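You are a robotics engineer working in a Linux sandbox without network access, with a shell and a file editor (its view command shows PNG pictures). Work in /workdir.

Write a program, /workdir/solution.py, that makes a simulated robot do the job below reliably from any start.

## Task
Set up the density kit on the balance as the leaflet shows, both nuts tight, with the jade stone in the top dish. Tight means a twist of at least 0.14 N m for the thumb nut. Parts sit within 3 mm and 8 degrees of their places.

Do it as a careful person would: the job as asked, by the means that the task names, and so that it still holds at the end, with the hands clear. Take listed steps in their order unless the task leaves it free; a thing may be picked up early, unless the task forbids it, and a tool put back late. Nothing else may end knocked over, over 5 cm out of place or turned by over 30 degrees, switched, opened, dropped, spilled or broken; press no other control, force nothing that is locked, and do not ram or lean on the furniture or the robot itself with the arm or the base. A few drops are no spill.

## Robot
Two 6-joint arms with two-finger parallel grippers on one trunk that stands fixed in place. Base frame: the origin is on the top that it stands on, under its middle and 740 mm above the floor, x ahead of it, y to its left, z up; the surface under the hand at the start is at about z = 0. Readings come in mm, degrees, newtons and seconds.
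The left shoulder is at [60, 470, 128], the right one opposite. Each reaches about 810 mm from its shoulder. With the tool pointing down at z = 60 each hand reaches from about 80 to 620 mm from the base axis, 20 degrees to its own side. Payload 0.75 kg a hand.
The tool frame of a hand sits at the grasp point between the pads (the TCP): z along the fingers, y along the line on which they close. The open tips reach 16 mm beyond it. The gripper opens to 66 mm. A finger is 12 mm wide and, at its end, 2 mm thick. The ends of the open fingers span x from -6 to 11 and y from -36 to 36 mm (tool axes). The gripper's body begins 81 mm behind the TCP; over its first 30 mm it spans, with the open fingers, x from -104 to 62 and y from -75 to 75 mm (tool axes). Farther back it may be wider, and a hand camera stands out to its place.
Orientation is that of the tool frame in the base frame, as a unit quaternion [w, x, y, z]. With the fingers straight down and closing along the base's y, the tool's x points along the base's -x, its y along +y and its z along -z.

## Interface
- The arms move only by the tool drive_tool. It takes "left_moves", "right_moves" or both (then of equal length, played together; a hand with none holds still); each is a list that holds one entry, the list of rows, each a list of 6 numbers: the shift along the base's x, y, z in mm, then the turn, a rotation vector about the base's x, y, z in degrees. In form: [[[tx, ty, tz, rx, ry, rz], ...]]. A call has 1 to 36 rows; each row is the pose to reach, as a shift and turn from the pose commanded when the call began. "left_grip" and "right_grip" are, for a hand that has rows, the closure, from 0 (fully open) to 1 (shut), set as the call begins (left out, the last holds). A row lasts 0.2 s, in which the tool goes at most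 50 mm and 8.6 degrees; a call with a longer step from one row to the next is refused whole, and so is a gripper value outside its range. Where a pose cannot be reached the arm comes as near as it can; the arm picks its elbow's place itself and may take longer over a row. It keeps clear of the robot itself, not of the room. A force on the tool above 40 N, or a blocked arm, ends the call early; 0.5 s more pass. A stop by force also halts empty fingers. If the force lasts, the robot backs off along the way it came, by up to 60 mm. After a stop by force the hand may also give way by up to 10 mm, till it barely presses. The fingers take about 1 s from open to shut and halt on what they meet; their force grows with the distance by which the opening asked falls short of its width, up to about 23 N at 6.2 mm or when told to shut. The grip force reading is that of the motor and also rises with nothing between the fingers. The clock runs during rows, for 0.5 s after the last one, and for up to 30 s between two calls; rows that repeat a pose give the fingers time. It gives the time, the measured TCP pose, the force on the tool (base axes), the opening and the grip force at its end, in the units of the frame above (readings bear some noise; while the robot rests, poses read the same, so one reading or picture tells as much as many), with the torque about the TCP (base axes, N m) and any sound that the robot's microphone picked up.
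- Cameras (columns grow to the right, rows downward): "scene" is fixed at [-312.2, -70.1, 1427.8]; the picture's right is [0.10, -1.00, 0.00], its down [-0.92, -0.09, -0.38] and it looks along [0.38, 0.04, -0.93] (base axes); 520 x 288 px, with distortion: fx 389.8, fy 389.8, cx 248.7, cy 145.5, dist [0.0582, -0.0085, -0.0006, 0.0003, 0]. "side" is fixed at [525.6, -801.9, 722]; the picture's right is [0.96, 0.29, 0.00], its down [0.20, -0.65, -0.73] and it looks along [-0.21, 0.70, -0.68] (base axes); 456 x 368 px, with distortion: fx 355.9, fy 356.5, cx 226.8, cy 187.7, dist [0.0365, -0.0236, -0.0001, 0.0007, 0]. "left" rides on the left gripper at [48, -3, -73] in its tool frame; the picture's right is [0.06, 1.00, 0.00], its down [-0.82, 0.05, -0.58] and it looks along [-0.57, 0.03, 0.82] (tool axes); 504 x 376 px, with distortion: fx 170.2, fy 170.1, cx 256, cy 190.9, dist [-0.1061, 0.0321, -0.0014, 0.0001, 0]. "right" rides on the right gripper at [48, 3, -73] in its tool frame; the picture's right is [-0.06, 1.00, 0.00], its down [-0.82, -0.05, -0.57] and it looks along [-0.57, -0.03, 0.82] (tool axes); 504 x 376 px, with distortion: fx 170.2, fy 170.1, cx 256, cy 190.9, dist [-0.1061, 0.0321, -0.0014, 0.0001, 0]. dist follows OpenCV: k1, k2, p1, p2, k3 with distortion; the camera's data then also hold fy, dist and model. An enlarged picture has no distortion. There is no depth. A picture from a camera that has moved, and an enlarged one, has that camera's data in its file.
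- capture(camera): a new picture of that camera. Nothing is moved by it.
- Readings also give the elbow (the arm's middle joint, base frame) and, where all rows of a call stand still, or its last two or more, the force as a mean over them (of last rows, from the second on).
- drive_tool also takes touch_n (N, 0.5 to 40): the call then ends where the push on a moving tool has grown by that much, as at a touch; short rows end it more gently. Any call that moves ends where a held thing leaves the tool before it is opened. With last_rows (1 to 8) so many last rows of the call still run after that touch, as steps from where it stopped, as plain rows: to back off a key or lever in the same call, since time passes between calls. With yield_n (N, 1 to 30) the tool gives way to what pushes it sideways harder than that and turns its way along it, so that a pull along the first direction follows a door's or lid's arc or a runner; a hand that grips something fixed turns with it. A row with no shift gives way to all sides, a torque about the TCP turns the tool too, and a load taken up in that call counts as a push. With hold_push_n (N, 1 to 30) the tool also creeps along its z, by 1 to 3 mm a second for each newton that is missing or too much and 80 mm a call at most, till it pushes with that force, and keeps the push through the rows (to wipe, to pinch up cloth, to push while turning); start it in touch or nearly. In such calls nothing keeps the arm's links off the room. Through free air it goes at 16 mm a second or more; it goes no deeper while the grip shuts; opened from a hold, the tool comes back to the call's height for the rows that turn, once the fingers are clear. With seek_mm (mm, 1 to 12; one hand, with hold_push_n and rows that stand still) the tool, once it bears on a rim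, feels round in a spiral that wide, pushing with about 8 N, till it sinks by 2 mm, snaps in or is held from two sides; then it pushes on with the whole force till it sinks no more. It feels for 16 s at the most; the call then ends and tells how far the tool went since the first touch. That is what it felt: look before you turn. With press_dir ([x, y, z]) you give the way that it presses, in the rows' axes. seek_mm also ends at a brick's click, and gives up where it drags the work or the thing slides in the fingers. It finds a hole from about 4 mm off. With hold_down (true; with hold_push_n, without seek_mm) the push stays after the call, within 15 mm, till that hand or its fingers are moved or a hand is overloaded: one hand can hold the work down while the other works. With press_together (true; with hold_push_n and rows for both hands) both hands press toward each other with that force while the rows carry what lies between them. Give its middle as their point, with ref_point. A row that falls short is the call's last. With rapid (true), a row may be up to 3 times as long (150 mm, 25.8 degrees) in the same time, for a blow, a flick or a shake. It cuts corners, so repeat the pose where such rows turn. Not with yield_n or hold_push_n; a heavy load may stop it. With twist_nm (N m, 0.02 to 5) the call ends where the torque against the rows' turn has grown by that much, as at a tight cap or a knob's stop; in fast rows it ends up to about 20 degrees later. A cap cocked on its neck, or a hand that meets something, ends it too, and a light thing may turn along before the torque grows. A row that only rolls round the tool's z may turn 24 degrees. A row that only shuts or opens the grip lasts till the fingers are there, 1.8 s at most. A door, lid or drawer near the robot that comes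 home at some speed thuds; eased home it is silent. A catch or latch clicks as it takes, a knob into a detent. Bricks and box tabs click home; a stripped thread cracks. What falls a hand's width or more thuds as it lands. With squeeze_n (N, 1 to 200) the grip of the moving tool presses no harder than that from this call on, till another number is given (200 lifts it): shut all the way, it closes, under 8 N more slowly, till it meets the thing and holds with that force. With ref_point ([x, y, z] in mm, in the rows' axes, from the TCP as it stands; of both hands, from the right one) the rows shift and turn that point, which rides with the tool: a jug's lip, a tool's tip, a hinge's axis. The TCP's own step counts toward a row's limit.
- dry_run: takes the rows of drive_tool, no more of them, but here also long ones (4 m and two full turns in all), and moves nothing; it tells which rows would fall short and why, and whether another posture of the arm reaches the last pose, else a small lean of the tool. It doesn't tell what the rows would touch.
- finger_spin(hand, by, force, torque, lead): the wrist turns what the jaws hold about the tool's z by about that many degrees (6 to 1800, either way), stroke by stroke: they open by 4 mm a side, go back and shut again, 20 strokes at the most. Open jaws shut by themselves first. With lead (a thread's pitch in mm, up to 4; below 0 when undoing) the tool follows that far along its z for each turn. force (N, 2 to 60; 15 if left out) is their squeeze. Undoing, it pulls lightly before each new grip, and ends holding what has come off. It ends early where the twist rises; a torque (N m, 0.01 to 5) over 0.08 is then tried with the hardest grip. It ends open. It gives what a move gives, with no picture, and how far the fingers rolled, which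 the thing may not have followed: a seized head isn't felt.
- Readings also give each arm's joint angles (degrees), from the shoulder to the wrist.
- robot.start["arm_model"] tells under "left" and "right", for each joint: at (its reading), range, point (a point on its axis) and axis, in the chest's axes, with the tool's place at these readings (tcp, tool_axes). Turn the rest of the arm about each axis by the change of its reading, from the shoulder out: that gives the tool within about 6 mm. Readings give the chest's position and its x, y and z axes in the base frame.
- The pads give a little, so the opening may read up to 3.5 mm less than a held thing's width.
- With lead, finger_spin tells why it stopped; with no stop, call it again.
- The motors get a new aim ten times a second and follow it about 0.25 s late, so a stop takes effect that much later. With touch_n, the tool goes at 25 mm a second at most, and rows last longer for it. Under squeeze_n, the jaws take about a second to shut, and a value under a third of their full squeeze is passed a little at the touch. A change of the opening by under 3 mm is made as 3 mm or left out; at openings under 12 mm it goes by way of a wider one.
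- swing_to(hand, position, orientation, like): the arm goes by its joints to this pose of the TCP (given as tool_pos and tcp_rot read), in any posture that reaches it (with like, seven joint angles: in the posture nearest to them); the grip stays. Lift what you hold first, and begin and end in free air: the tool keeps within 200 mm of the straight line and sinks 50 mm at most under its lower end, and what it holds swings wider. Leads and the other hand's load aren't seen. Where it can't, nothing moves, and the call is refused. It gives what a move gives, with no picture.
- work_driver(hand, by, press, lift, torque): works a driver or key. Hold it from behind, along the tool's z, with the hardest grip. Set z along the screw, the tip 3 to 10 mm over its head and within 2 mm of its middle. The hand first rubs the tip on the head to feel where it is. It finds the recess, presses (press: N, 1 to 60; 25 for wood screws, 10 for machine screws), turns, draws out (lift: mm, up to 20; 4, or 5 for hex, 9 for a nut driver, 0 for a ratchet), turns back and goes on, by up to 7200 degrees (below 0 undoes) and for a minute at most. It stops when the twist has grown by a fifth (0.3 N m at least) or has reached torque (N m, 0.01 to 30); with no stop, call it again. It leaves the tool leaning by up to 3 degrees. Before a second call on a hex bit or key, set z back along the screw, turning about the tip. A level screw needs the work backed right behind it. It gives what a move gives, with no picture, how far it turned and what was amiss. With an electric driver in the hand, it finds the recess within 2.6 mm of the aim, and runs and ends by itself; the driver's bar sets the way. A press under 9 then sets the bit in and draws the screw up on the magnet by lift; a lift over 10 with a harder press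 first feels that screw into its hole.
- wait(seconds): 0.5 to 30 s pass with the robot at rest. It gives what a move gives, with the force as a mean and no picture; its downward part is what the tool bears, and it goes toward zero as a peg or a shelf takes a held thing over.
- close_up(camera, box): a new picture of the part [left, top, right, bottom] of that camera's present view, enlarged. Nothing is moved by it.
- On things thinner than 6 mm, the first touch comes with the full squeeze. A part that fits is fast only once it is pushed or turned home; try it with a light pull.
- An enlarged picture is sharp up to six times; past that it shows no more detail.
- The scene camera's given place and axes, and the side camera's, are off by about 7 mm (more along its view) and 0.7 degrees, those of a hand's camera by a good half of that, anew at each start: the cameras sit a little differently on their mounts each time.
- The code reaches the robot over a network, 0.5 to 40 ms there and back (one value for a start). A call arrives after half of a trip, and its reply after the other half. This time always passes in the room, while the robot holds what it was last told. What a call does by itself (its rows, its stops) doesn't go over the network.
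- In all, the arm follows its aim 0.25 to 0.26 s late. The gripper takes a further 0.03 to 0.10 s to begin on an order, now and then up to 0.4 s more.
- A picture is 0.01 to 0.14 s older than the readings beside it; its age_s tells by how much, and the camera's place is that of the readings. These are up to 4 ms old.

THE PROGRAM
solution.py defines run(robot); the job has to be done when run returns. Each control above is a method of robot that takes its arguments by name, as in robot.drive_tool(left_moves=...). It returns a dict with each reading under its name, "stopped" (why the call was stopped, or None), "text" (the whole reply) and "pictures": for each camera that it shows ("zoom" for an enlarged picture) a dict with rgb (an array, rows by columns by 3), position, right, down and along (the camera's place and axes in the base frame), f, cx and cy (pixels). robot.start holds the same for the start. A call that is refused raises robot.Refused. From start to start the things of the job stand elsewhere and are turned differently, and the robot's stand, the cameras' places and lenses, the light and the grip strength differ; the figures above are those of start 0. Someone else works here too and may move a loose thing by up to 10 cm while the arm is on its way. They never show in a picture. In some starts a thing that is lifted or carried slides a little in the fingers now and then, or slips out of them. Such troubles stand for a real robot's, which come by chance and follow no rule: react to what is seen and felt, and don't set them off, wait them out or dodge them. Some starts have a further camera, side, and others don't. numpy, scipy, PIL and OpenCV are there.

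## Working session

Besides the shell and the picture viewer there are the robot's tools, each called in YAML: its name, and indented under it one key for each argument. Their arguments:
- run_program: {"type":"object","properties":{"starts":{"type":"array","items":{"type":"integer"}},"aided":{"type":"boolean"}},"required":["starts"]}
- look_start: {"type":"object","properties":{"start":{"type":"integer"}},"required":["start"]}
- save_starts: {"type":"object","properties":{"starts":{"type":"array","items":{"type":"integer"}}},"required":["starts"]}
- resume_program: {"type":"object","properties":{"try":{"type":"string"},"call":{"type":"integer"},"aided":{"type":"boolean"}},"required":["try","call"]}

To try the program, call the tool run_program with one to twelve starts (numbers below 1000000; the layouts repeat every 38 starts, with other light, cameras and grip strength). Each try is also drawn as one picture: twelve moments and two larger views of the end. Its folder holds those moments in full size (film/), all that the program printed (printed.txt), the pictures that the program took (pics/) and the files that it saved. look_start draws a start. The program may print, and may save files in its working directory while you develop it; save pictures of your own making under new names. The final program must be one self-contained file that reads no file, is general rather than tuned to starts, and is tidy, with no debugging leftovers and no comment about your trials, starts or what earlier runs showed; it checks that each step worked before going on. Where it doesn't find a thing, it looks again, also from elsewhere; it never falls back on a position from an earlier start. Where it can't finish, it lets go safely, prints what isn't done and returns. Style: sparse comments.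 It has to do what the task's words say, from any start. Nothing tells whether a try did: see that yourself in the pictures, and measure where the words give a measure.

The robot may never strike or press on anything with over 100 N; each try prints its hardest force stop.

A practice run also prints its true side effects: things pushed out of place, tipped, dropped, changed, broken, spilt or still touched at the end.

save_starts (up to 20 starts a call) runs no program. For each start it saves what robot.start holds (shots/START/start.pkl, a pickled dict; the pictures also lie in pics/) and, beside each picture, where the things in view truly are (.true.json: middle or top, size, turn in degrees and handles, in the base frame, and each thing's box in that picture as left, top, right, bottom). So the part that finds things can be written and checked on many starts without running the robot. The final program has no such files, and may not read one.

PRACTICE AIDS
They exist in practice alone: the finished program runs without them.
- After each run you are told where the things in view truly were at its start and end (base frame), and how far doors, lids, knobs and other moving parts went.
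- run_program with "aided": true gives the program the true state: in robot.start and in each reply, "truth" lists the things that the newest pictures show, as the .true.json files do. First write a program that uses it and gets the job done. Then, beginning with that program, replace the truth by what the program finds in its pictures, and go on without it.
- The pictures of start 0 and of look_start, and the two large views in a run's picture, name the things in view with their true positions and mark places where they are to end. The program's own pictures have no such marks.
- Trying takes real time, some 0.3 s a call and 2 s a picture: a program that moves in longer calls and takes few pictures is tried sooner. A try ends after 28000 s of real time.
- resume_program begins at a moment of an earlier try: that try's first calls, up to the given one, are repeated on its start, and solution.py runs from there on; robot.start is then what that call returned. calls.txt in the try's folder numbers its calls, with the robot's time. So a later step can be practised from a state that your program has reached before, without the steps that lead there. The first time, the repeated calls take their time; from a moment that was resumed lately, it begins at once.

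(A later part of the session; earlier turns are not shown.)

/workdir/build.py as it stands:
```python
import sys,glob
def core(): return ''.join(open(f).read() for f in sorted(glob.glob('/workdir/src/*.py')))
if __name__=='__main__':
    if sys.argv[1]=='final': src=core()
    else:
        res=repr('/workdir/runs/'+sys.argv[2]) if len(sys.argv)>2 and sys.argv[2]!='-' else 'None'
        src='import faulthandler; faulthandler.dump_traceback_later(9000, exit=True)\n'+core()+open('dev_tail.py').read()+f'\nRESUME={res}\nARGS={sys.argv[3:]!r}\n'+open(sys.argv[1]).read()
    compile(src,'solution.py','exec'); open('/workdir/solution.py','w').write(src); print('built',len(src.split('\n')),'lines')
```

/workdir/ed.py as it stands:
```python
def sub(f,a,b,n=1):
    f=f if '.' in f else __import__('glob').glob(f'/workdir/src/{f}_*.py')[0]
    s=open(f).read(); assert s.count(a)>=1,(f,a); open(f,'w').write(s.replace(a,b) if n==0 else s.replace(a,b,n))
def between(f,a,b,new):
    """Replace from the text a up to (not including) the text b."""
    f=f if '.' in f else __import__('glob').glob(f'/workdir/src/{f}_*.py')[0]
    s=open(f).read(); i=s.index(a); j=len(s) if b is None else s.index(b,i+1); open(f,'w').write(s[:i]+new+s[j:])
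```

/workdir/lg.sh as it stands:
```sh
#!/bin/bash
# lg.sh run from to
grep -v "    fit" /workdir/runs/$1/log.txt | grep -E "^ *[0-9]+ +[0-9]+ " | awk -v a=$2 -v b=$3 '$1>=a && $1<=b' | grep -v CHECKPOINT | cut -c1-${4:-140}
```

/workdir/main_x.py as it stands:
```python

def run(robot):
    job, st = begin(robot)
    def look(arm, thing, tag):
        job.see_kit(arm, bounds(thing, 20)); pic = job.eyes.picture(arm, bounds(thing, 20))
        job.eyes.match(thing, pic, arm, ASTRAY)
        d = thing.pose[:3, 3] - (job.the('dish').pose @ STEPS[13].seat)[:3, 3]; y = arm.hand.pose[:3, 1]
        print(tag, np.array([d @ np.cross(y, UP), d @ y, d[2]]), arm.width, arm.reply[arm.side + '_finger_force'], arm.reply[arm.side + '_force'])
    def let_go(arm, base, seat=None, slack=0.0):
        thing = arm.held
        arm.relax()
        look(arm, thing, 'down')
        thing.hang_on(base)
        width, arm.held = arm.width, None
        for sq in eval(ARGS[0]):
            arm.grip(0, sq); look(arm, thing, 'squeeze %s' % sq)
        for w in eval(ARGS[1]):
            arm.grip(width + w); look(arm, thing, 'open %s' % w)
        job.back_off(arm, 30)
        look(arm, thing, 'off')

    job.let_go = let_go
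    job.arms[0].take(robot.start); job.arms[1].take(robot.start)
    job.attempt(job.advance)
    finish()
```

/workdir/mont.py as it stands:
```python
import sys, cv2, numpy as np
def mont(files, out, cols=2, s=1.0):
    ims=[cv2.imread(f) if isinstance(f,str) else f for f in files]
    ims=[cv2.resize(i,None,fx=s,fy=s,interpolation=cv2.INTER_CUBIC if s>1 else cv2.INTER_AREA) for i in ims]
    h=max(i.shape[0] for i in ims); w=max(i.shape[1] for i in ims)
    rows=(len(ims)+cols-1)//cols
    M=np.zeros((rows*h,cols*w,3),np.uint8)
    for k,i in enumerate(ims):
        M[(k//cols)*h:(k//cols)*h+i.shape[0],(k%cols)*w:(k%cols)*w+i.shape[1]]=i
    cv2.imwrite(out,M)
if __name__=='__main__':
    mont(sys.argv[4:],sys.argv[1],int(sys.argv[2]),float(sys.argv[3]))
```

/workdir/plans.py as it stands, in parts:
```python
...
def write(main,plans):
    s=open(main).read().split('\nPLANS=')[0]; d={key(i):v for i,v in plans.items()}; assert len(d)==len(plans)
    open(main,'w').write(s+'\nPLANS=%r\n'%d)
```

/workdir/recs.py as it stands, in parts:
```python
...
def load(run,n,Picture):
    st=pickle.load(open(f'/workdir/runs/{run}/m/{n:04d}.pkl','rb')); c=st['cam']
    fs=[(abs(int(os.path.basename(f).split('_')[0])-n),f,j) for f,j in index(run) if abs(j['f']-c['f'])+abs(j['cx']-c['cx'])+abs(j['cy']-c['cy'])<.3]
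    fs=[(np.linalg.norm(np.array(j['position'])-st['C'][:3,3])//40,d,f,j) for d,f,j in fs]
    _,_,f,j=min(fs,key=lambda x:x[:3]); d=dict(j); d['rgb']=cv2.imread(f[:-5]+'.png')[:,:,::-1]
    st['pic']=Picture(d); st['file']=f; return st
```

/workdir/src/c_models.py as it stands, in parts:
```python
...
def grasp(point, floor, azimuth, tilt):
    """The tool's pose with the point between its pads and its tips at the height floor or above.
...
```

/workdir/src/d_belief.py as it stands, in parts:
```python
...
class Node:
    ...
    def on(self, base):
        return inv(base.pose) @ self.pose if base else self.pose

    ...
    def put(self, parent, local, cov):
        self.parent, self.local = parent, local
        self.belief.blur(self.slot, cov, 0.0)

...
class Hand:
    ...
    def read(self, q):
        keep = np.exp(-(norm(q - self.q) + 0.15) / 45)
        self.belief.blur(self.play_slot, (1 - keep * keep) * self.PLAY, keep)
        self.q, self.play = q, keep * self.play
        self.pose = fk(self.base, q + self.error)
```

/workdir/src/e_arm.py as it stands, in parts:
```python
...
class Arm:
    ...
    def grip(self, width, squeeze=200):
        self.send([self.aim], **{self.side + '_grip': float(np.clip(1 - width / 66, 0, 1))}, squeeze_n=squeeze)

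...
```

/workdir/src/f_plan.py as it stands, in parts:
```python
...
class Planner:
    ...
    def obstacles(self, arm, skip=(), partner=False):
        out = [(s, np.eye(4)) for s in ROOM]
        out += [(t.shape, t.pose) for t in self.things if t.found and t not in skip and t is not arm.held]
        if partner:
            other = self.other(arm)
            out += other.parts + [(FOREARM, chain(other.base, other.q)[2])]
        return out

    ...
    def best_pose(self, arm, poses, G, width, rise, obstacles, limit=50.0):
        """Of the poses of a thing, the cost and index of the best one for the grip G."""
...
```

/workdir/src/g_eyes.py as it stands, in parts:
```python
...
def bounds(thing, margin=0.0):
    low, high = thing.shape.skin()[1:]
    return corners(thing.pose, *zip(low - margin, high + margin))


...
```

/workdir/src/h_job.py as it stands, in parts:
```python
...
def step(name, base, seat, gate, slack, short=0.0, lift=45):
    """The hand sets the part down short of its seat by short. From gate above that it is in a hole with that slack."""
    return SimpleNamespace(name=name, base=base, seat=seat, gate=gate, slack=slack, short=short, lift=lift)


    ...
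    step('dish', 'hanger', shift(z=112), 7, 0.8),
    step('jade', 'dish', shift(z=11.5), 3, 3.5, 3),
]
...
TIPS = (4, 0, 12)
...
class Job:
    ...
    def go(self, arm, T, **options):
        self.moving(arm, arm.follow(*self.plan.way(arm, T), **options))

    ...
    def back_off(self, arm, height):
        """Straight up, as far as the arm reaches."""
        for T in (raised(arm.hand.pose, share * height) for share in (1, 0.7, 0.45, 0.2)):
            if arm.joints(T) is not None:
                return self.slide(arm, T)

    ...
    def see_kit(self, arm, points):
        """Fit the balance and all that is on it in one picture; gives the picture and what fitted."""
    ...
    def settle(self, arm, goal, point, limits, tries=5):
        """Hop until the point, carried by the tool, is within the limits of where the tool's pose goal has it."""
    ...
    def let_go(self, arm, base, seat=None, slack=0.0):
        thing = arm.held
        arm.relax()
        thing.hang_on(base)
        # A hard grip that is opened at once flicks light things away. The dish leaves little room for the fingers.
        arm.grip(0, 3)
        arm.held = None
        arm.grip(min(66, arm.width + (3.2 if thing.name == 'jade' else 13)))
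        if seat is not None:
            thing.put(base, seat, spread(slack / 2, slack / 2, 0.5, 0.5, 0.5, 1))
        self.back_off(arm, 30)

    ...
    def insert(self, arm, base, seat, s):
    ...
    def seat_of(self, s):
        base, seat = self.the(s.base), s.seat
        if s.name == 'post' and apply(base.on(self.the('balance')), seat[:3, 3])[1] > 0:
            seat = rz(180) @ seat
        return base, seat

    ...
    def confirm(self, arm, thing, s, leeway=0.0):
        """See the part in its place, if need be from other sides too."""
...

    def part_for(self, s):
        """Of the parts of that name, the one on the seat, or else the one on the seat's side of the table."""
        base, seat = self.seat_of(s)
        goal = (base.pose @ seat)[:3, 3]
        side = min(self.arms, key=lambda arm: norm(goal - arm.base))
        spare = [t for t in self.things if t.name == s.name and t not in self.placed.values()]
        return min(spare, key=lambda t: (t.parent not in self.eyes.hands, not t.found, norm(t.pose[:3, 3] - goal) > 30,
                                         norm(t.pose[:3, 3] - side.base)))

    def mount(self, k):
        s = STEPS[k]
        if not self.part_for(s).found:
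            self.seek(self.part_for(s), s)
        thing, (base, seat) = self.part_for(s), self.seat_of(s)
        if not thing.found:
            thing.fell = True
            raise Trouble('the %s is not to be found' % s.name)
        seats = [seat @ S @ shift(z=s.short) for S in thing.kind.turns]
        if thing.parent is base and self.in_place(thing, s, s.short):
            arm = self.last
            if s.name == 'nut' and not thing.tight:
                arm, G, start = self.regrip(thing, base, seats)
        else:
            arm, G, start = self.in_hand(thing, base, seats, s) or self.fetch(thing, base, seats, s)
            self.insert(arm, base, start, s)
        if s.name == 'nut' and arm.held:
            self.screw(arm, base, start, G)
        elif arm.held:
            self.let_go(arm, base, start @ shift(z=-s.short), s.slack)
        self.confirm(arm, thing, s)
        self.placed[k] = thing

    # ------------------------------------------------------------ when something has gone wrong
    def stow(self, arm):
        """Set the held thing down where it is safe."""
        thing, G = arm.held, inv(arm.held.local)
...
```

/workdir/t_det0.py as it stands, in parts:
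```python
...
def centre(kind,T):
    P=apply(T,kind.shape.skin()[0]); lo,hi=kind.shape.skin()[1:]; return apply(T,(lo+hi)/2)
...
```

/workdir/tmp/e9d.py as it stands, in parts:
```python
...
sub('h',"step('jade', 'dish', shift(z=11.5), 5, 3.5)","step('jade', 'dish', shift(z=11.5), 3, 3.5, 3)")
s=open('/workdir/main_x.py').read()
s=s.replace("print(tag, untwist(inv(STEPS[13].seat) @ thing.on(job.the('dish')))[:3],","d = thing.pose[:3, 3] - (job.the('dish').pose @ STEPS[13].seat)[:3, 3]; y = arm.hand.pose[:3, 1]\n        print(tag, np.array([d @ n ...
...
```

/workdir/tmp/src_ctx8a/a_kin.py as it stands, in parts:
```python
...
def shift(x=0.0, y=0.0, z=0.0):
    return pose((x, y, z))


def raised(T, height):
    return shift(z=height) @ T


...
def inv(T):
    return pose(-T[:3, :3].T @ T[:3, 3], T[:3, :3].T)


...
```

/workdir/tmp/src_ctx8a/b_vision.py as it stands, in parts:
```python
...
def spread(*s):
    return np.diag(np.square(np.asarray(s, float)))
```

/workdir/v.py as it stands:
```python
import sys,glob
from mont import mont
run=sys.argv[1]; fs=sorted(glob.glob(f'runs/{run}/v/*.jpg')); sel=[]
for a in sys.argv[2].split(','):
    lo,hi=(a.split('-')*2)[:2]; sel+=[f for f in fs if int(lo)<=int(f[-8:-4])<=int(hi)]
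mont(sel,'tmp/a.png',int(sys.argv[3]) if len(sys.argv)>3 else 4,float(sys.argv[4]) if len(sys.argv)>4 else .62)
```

```bash
cd /workdir && grep -E "^ *9(1[6-9]|[23][0-9]) " runs/030_start16/log.txt | grep -E "CATCH|fit frame|fit dish|fit balance|fit bar|fit jade|see_kit|settle" | cut -c1-130; cat recs.py; python3 - <<'E'
import cv2,glob,numpy as np,re,pickle
L=pickle.load(open('/workdir/runs/030_start16/calls.pkl','rb'))
for n,name,k,r in L[-16:]:
    print(n,name,k.get('right_grip'),np.round(k['right_moves'][0][-1][:3],1) if name=='drive_tool' else '',r.get('right_tool_pos'),r.get('right_grip_width'),r.get('right_finger_force'),r.get('right_force'))
fs=sorted(glob.glob('runs/030_start16/v/*.jpg'))[-8:]
fs=[fs[i] for i in (0,2,4)]
ims=[cv2.resize(cv2.imread(f),(504,376)) for f in fs]
cv2.imwrite('tmp/a.png',np.hstack(ims))
E
```

```text
 916    48     fit frame 0.84 n25 odd 0.1 [ 0.    0.11 -0.03 -0.04 -0.04 -0.02]
 916    48     fit bar 0.85 n158 odd 2.5 [ 0.05  0.34 -0.08 -0.53  0.01 -0.01]
 916    49     fit dish 0.62 n306 odd 0.7 [-0.3   0.03  0.08 -0.1  -0.11 -0.01]
 916    49     fit jade 0.75 n58 odd 0.0 [-0.07 -0.    0.09 -0.02  0.15 -0.01]
 919    59 settle> True [-0.42  0.79 -0.24  0.31  0.28  0.07]
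 921    61     fit frame 0.72 n87 odd 2.3 [ 0.16 -0.15  0.57 -0.4   0.03  0.08]
 921    62     fit bar 0.75 n262 odd 2.1 [-0.16 -0.07  0.11 -0.35 -0.05 -0.16]
 921    62     fit dish 0.67 n208 odd 0.2 [ 0.13 -0.03 -0.11 -0.04 -0.04 -0.  ]
 922    64     fit jade 0.82 n41 odd 0.2 [-0.   -0.02 -0.13 -0.03  0.08 -0.01]
 924    67     fit frame 0.68 n94 odd 0.9 [-0.03 -0.19  0.26  0.01 -0.18 -0.02]
 924    67     fit bar 0.76 n264 odd 1.4 [-0.09 -0.13 -0.1  -0.27 -0.08  0.05]
 924    68     fit dish 0.67 n207 odd 0.0 [ 0.05  0.02 -0.02 -0.03 -0.04 -0.  ]
 924    68 see_kit> frame [-0.07  0.06 -0.67 -0.02  0.04 -1.93]
 925    70     fit jade 0.76 n44 odd 1.5 [ 0.02  0.38  0.1  -0.02  0.15 -0.  ]
 927    76     fit frame 0.66 n88 odd 7.6 [-0.4  -0.21  0.3  -0.07 -0.64  0.05]
 927    76     fit bar 0.81 n265 odd 3.3 [ 0.51 -0.05  0.05 -0.31  0.04 -0.11]
 927    77     fit dish 0.65 n225 odd 4.7 [-0.   -0.74 -0.05  0.01 -0.04 -0.  ]
 927    77 see_kit> frame [-0.09  0.06 -0.64 -0.07 -0.86 -1.74]
 928    84     CATCH UP jade 0.22 -> 0.73 n31 [-0.77  2.44 -2.67 -1.14 -0.64 -0.01]
 928    84     fit jade 0.75 n29 odd 0.2 [ 0.46 -0.   -0.29 -0.32 -1.19 -0.  ]
 930    91     fit frame 0.61 n123 odd 11.1 [-0.22  0.24  0.18 -0.09  0.84  0.45]
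 930    92     fit bar 0.79 n265 odd 2.6 [-0.4   0.37 -0.52 -0.02 -0.13  0.06]
 930    92     fit dish 0.72 n360 odd 0.7 [ 0.02 -0.27 -0.05  0.09 -0.01  0.01]
 930    92 see_kit> frame [-0.09  0.07 -0.67 -0.1  -0.03 -1.51]
 931    94     fit jade 0.72 n36 odd 1.4 [ 0.36 -0.32 -0.23  0.64 -0.45  0.01]
 932    94     fit balance 0.89 n22 odd 0.5 [ 0.23 -0.01 -0.14 -0.   -0.02 -0.03]
 932    96     fit frame 0.70 n163 odd 2.9 [ 0.12  0.54  0.1  -0.05  0.1  -0.06]
 932    96     fit bar 0.80 n264 odd 1.3 [-0.24  0.07 -0.34 -0.02 -0.07  0.03]
 932    96     fit dish 0.72 n309 odd 0.8 [ 0.08 -0.23 -0.22  0.08  0.09  0.  ]
 932    96 see_kit> frame [-0.1   0.12 -0.68 -0.22  0.06 -1.59]
 932    96     fit jade 0.74 n33 odd 0.8 [-0.21 -0.21 -0.1  -0.22  1.4   0.  ]
"""Pictures of a dev run with the fits made in them."""
import json,glob,pickle,os,numpy as np,cv2
_ix={}
def index(run):
    if run not in _ix:
        _ix[run]=[(f,json.load(open(f))) for f in sorted(glob.glob(f'/workdir/runs/{run}/pics/*.json'),key=lambda f:int(os.path.basename(f).split('_')[0])) if 'true' not in f]
    return _ix[run]
def load(run,n,Picture):
    st=pickle.load(open(f'/workdir/runs/{run}/m/{n:04d}.pkl','rb')); c=st['cam']
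    fs=[(abs(int(os.path.basename(f).split('_')[0])-n),f,j) for f,j in index(run) if abs(j['f']-c['f'])+abs(j['cx']-c['cx'])+abs(j['cy']-c['cy'])<.3]
    fs=[(np.linalg.norm(np.array(j['position'])-st['C'][:3,3])//40,d,f,j) for d,f,j in fs]
    _,_,f,j=min(fs,key=lambda x:x[:3]); d=dict(j); d['rgb']=cv2.imread(f[:-5]+'.png')[:,:,::-1]
    st['pic']=Picture(d); st['file']=f; return st
917 drive_tool None [-0.1  0.2 -4.1] [184.8, -184.2, 237.6] 19.0 33.0 [-0.3, 0.7, 1.9]
918 drive_tool None [ 1.1 -0.2 -0.9] [187.4, -184.7, 235.3] 19.0 33.2 [-0.5, -0.9, 3.7]
919 drive_tool None [-0.7  0.2  0.9] [185.9, -183.7, 236.3] 19.0 32.5 [0.0, -0.5, 2.2]
920 drive_tool None [ 0.2 -0.7  6.2] [185.8, -183.7, 236.2] 19.0 32.9 [-0.1, 1.1, -1.1]
921 close_up None  None None None None
922 close_up None  None None None None
923 drive_tool 1.0 [0. 0. 0.] [185.4, -183.5, 236.4] 19.9 4.2 [1.2, 2.4, 0.4]
924 close_up None  None None None None
925 close_up None  None None None None
926 drive_tool 0.6621212121212121 [0. 0. 0.] [185.4, -183.2, 236.8] 22.1 0.2 [2.4, 2.8, 2.9]
927 close_up None  None None None None
928 close_up None  None None None None
929 drive_tool None [ 0.7  1.9 28.4] [186.0, -184.6, 266.0] 22.1 0.1 [-1.7, -3.8, -3.2]
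930 close_up None  None None None None
931 close_up None  None None None None
932 close_up None  None None None None
```

View /workdir/tmp/a.png

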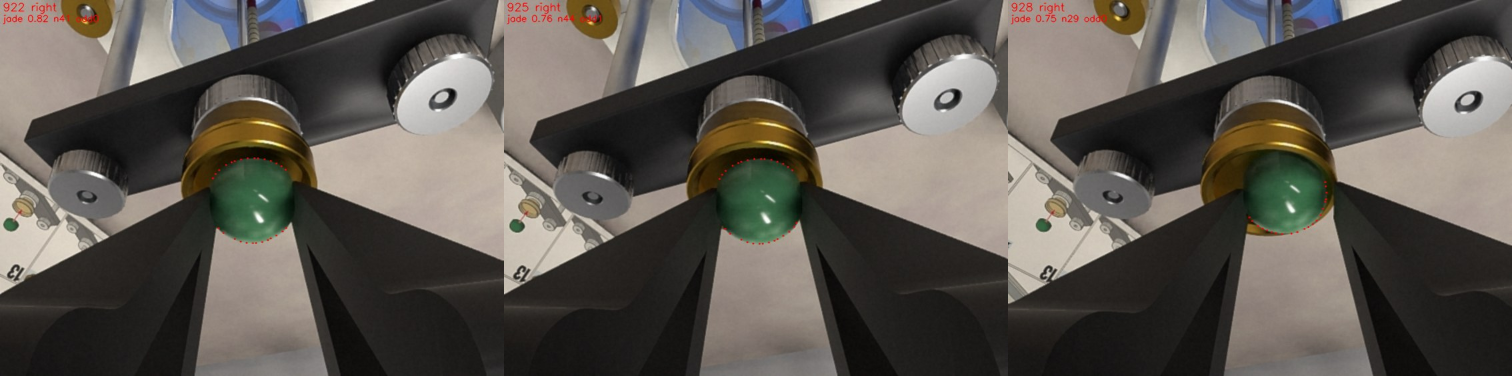

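```bash
cd /workdir && cat > tmp/e9e.py <<'E'
import sys; sys.path.insert(0,'/workdir')
from ed import *
sub('h','''        # A hard grip that is opened at once flicks light things away. The dish leaves little room for the fingers.
''','''        # A hard grip that is opened at once flicks light things away.
''')
sub('h','''        arm.grip(min(66, arm.width + (3.2 if thing.name == 'jade' else 13)))
''','''        arm.grip(min(66, arm.width + 13))
''')
sub('h',"step('jade', 'dish', shift(z=11.5), 3, 3.5, 3)","step('jade', 'dish', shift(z=11.5), 3, 3.5, 3.5)")
sub('h','''    def part_for(self, s):''','''    def centre(self, arm, stone, s):
        """Nudge the stone to the middle of the dish by closing the fingers half way, just over the rim."""
        base, seat = self.seat_of(s)
        for _ in range(4):
            x, y, _ = (inv(seat) @ stone.on(base))[:3, 3]
            grips = [seat @ grasp((0, 0, 7), 6.5, np.degrees(np.arctan2(y, x)) + a + skew, tilt)
                     for skew in (0, -20, 20) for a in (-90, 90) for tilt in (0, 10, 20, 30)]
            k = self.plan.best_pose(arm, [base.pose @ G for G in grips], np.eye(4), 34, 30, self.plan.obstacles(arm, [stone, base]))[1]
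            if np.hypot(x, y) < 1.9 or k is None:
                return
            arm.grip(34)
            self.go(arm, raised(base.pose @ grips[k], 25))
            for height in (8, 0):
                self.see_kit(arm, bounds(stone, 25))
                self.settle(arm, raised(base.pose @ grips[k], height), TIPS, (0.8, 0.8, 0.7, 2, 2, 4))
            arm.grip(21, 3)
            arm.grip(34)
            stone.put(base, seat, spread(1.5, 1.5, 0.3, 0.5, 0.5, 0.1))
            self.back_off(arm, 30)
            self.confirm(arm, stone, s)

    def part_for(self, s):''')
sub('h','''        self.confirm(arm, thing, s)
        self.placed[k] = thing

    # ---''','''        self.confirm(arm, thing, s)
        if s.name == 'jade':
            self.centre(arm, thing, s)
        self.placed[k] = thing

    # ---''')
s=open('/workdir/main_x.py').read()
s=s.replace("    job.let_go = let_go\n","")
open('/workdir/main_x.py','w').write(s)
E
python3 tmp/e9e.py; python3 build.py main_x.py 016_start16/ck_13_874.pkl
```

```text
built 2692 lines
```

resume_program:
  try: "016_start16"
  call: 874

```text
start 16: the program ran to its end; ended at 1391 s after 58 calls; force stops 0; side effects: none; picture: runs/031_start16/film.png
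truly, at the start (base frame, mm): density balance middle [186.0, -160.0, 32.0], turned 178.0 degrees; dust collar middle [388.0, -96.0, 5.0], turned 133.0 degrees; weighing frame middle [398.0, 98.0, 76.0], turned -84.0 degrees; counterweight middle [12.0, -225.0, 6.0], turned 33.0 degrees; counterweight middle [361.0, -159.0, 6.0], turned -164.0 degrees; beaker bridge middle [169.0, 8.0, 28.0], turned -102.0 degrees; small beaker middle [311.0, 50.0, 35.0], turned -124.0 degrees; thermometer post middle [521.0, -361.0, 17.0], turned 55.0 degrees; thermometer middle [380.0, -312.0, 102.0], turned -84.0 degrees; cross bar middle [182.0, 334.0, 5.0], turned -165.0 degrees; basket hanger middle [386.0, -369.0, 86.0], turned -84.0 degrees; weighing dish middle [346.0, -442.0, 9.0], turned -119.0 degrees; jade stone middle [146.0, 116.0, 7.0], turned -53.0 degrees; thumb nut middle [463.0, -417.0, 7.0], turned -11.0 degrees; thumb nut middle [237.0, -454.0, 7.0], turned 153.0 degrees; parts holder middle [387.0, -316.0, 64.0], turned -84.0 degrees
truly, at the end (base frame, mm): density balance middle [186.0, -160.0, 32.0], turned 178.0 degrees; dust collar middle [184.0, -180.0, 47.0], turned 147.0 degrees; weighing frame middle [185.0, -180.0, 129.0], turned 177.0 degrees; counterweight middle [106.0, -176.0, 71.0], turned -17.0 degrees; counterweight middle [264.0, -185.0, 71.0], turned 117.0 degrees; beaker bridge middle [185.0, -181.0, 64.0], turned 178.0 degrees; small beaker middle [185.0, -180.0, 110.0], turned -50.0 degrees; thermometer post middle [186.0, -151.0, 114.0], turned 178.0 degrees; thermometer middle [186.0, -163.0, 127.0], turned -16.0 degrees; cross bar middle [184.0, -180.0, 187.0], turned 177.0 degrees; basket hanger middle [184.0, -180.0, 149.0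], turned -33.0 degrees; weighing dish middle [184.0, -180.0, 210.0], turned -48.0 degrees; jade stone middle [183.0, -180.0, 220.0], turned -59.0 degrees; thumb nut middle [235.0, -183.0, 198.0], turned -123.0 degrees; thumb nut middle [135.0, -178.0, 198.0], turned -23.0 degrees; parts holder middle [387.0, -316.0, 64.0], turned -84.0 degrees
```

```bash
cd /workdir && ./lg.sh 031_start16 910 2000 130 | head -40; python3 v.py 031_start16 916-1000 4 0.5
```

```text
 910    35 see_seat> miss [-0.43 -0.04] h 26.3 yaw 0.0 tilt 0.9 sd [0.4 0.2 0.4] F [1.5, 5.0, 2.6]
 911    40 see_seat> miss [-0.86 -0.16] h 26.3 yaw 0.0 tilt 0.9 sd [0.4 0.2 0.3] F [1.5, 5.0, 2.6]
 913    46 see_seat> miss [0.07 0.24] h 9.0 yaw 0.0 tilt 0.7 sd [0.3 0.1 0.3] F [2.2, 4.2, 2.8]
 914    51 settle> True [ 0.6   0.64 -0.32  0.04 -0.06 -0.03]
 915    53 see_seat> miss [ 0.73 -0.12] h 3.7 yaw 0.0 tilt 0.1 sd [0.3 0.1 0.3] F [-0.4, -1.4, 2.6]
 916    57 settle> True [ 0.51 -0.21 -0.17  0.15 -0.17  0.09]
 921    66 see_kit> frame [-0.1   0.09 -0.72 -0.07  0.07 -1.87]
 921    66 confirm> jade [-2.9  0.  -0.2  0.   0.  -0. ]
 924    74 see_kit> frame [-0.13  0.11 -0.72 -0.11 -0.03 -1.81]
 925    78 settle> True [-0.31 -0.16  0.76 -0.09 -0.05 -0.09]
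 926    80 see_kit> frame [-0.13  0.12 -0.73 -0.14 -0.07 -1.82]
 928    92 settle> True [ 0.09 -0.2  -0.11 -0.32  0.14  0.21]
 932   106 see_kit> frame [-0.14  0.12 -0.74 -0.11 -0.13 -1.7 ]
 932   106     CATCH UP jade 0.80 -> 0.84 n30 [-0.2   1.65  0.92 -0.58  0.6  -0.01]
 932   106 confirm> jade [-0.2  1.6  0.9 -1.2  0.7  0. ]
 932   106 END clock 1391.2 cpu 16
```

View /workdir/tmp/a.png

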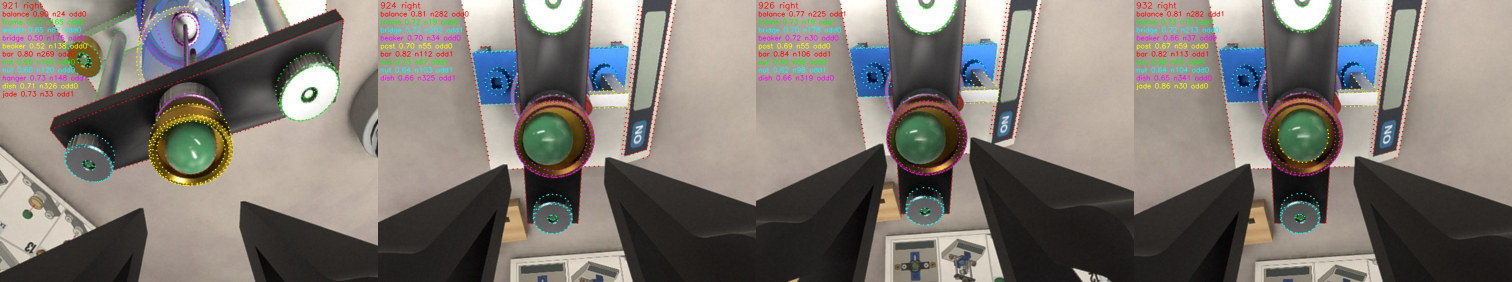

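```bash
cd /workdir && ls && wc -l src/*.py
```

```text
an1.py
an4.py
an5.py
an6.py
an_calls.py
an_dry.py
an_id.py
an_lag.py
an_nut.py
an_nz.py
build.py
cal_data.py
cal_fit.py
calls.py
dev.py
dev_tail.py
ed.py
exp1.py
exp2.py
exp3.py
exp4.py
exp_common.py
lg.sh
m_bal.py
m_fing.py
m_hang.py
m_leaf.py
m_parts.py
m_th.py
main_a.py
main_id.py
main_x.py
mont.py
off.py
pics
plans.py
recs.py
runs
sheet.py
shots
solution.py
src
start0
svy.py
t_ck.py
t_det.py
t_det0.py
t_fall.py
t_mem.py
t_plan.py
t_show.py
t_why.py
tmp
truth.py
v.py
   153 src/a_kin.py
   466 src/b_vision.py
   238 src/c_models.py
   153 src/d_belief.py
   214 src/e_arm.py
   340 src/f_plan.py
   215 src/g_eyes.py
   738 src/h_job.py
  2517 total
```

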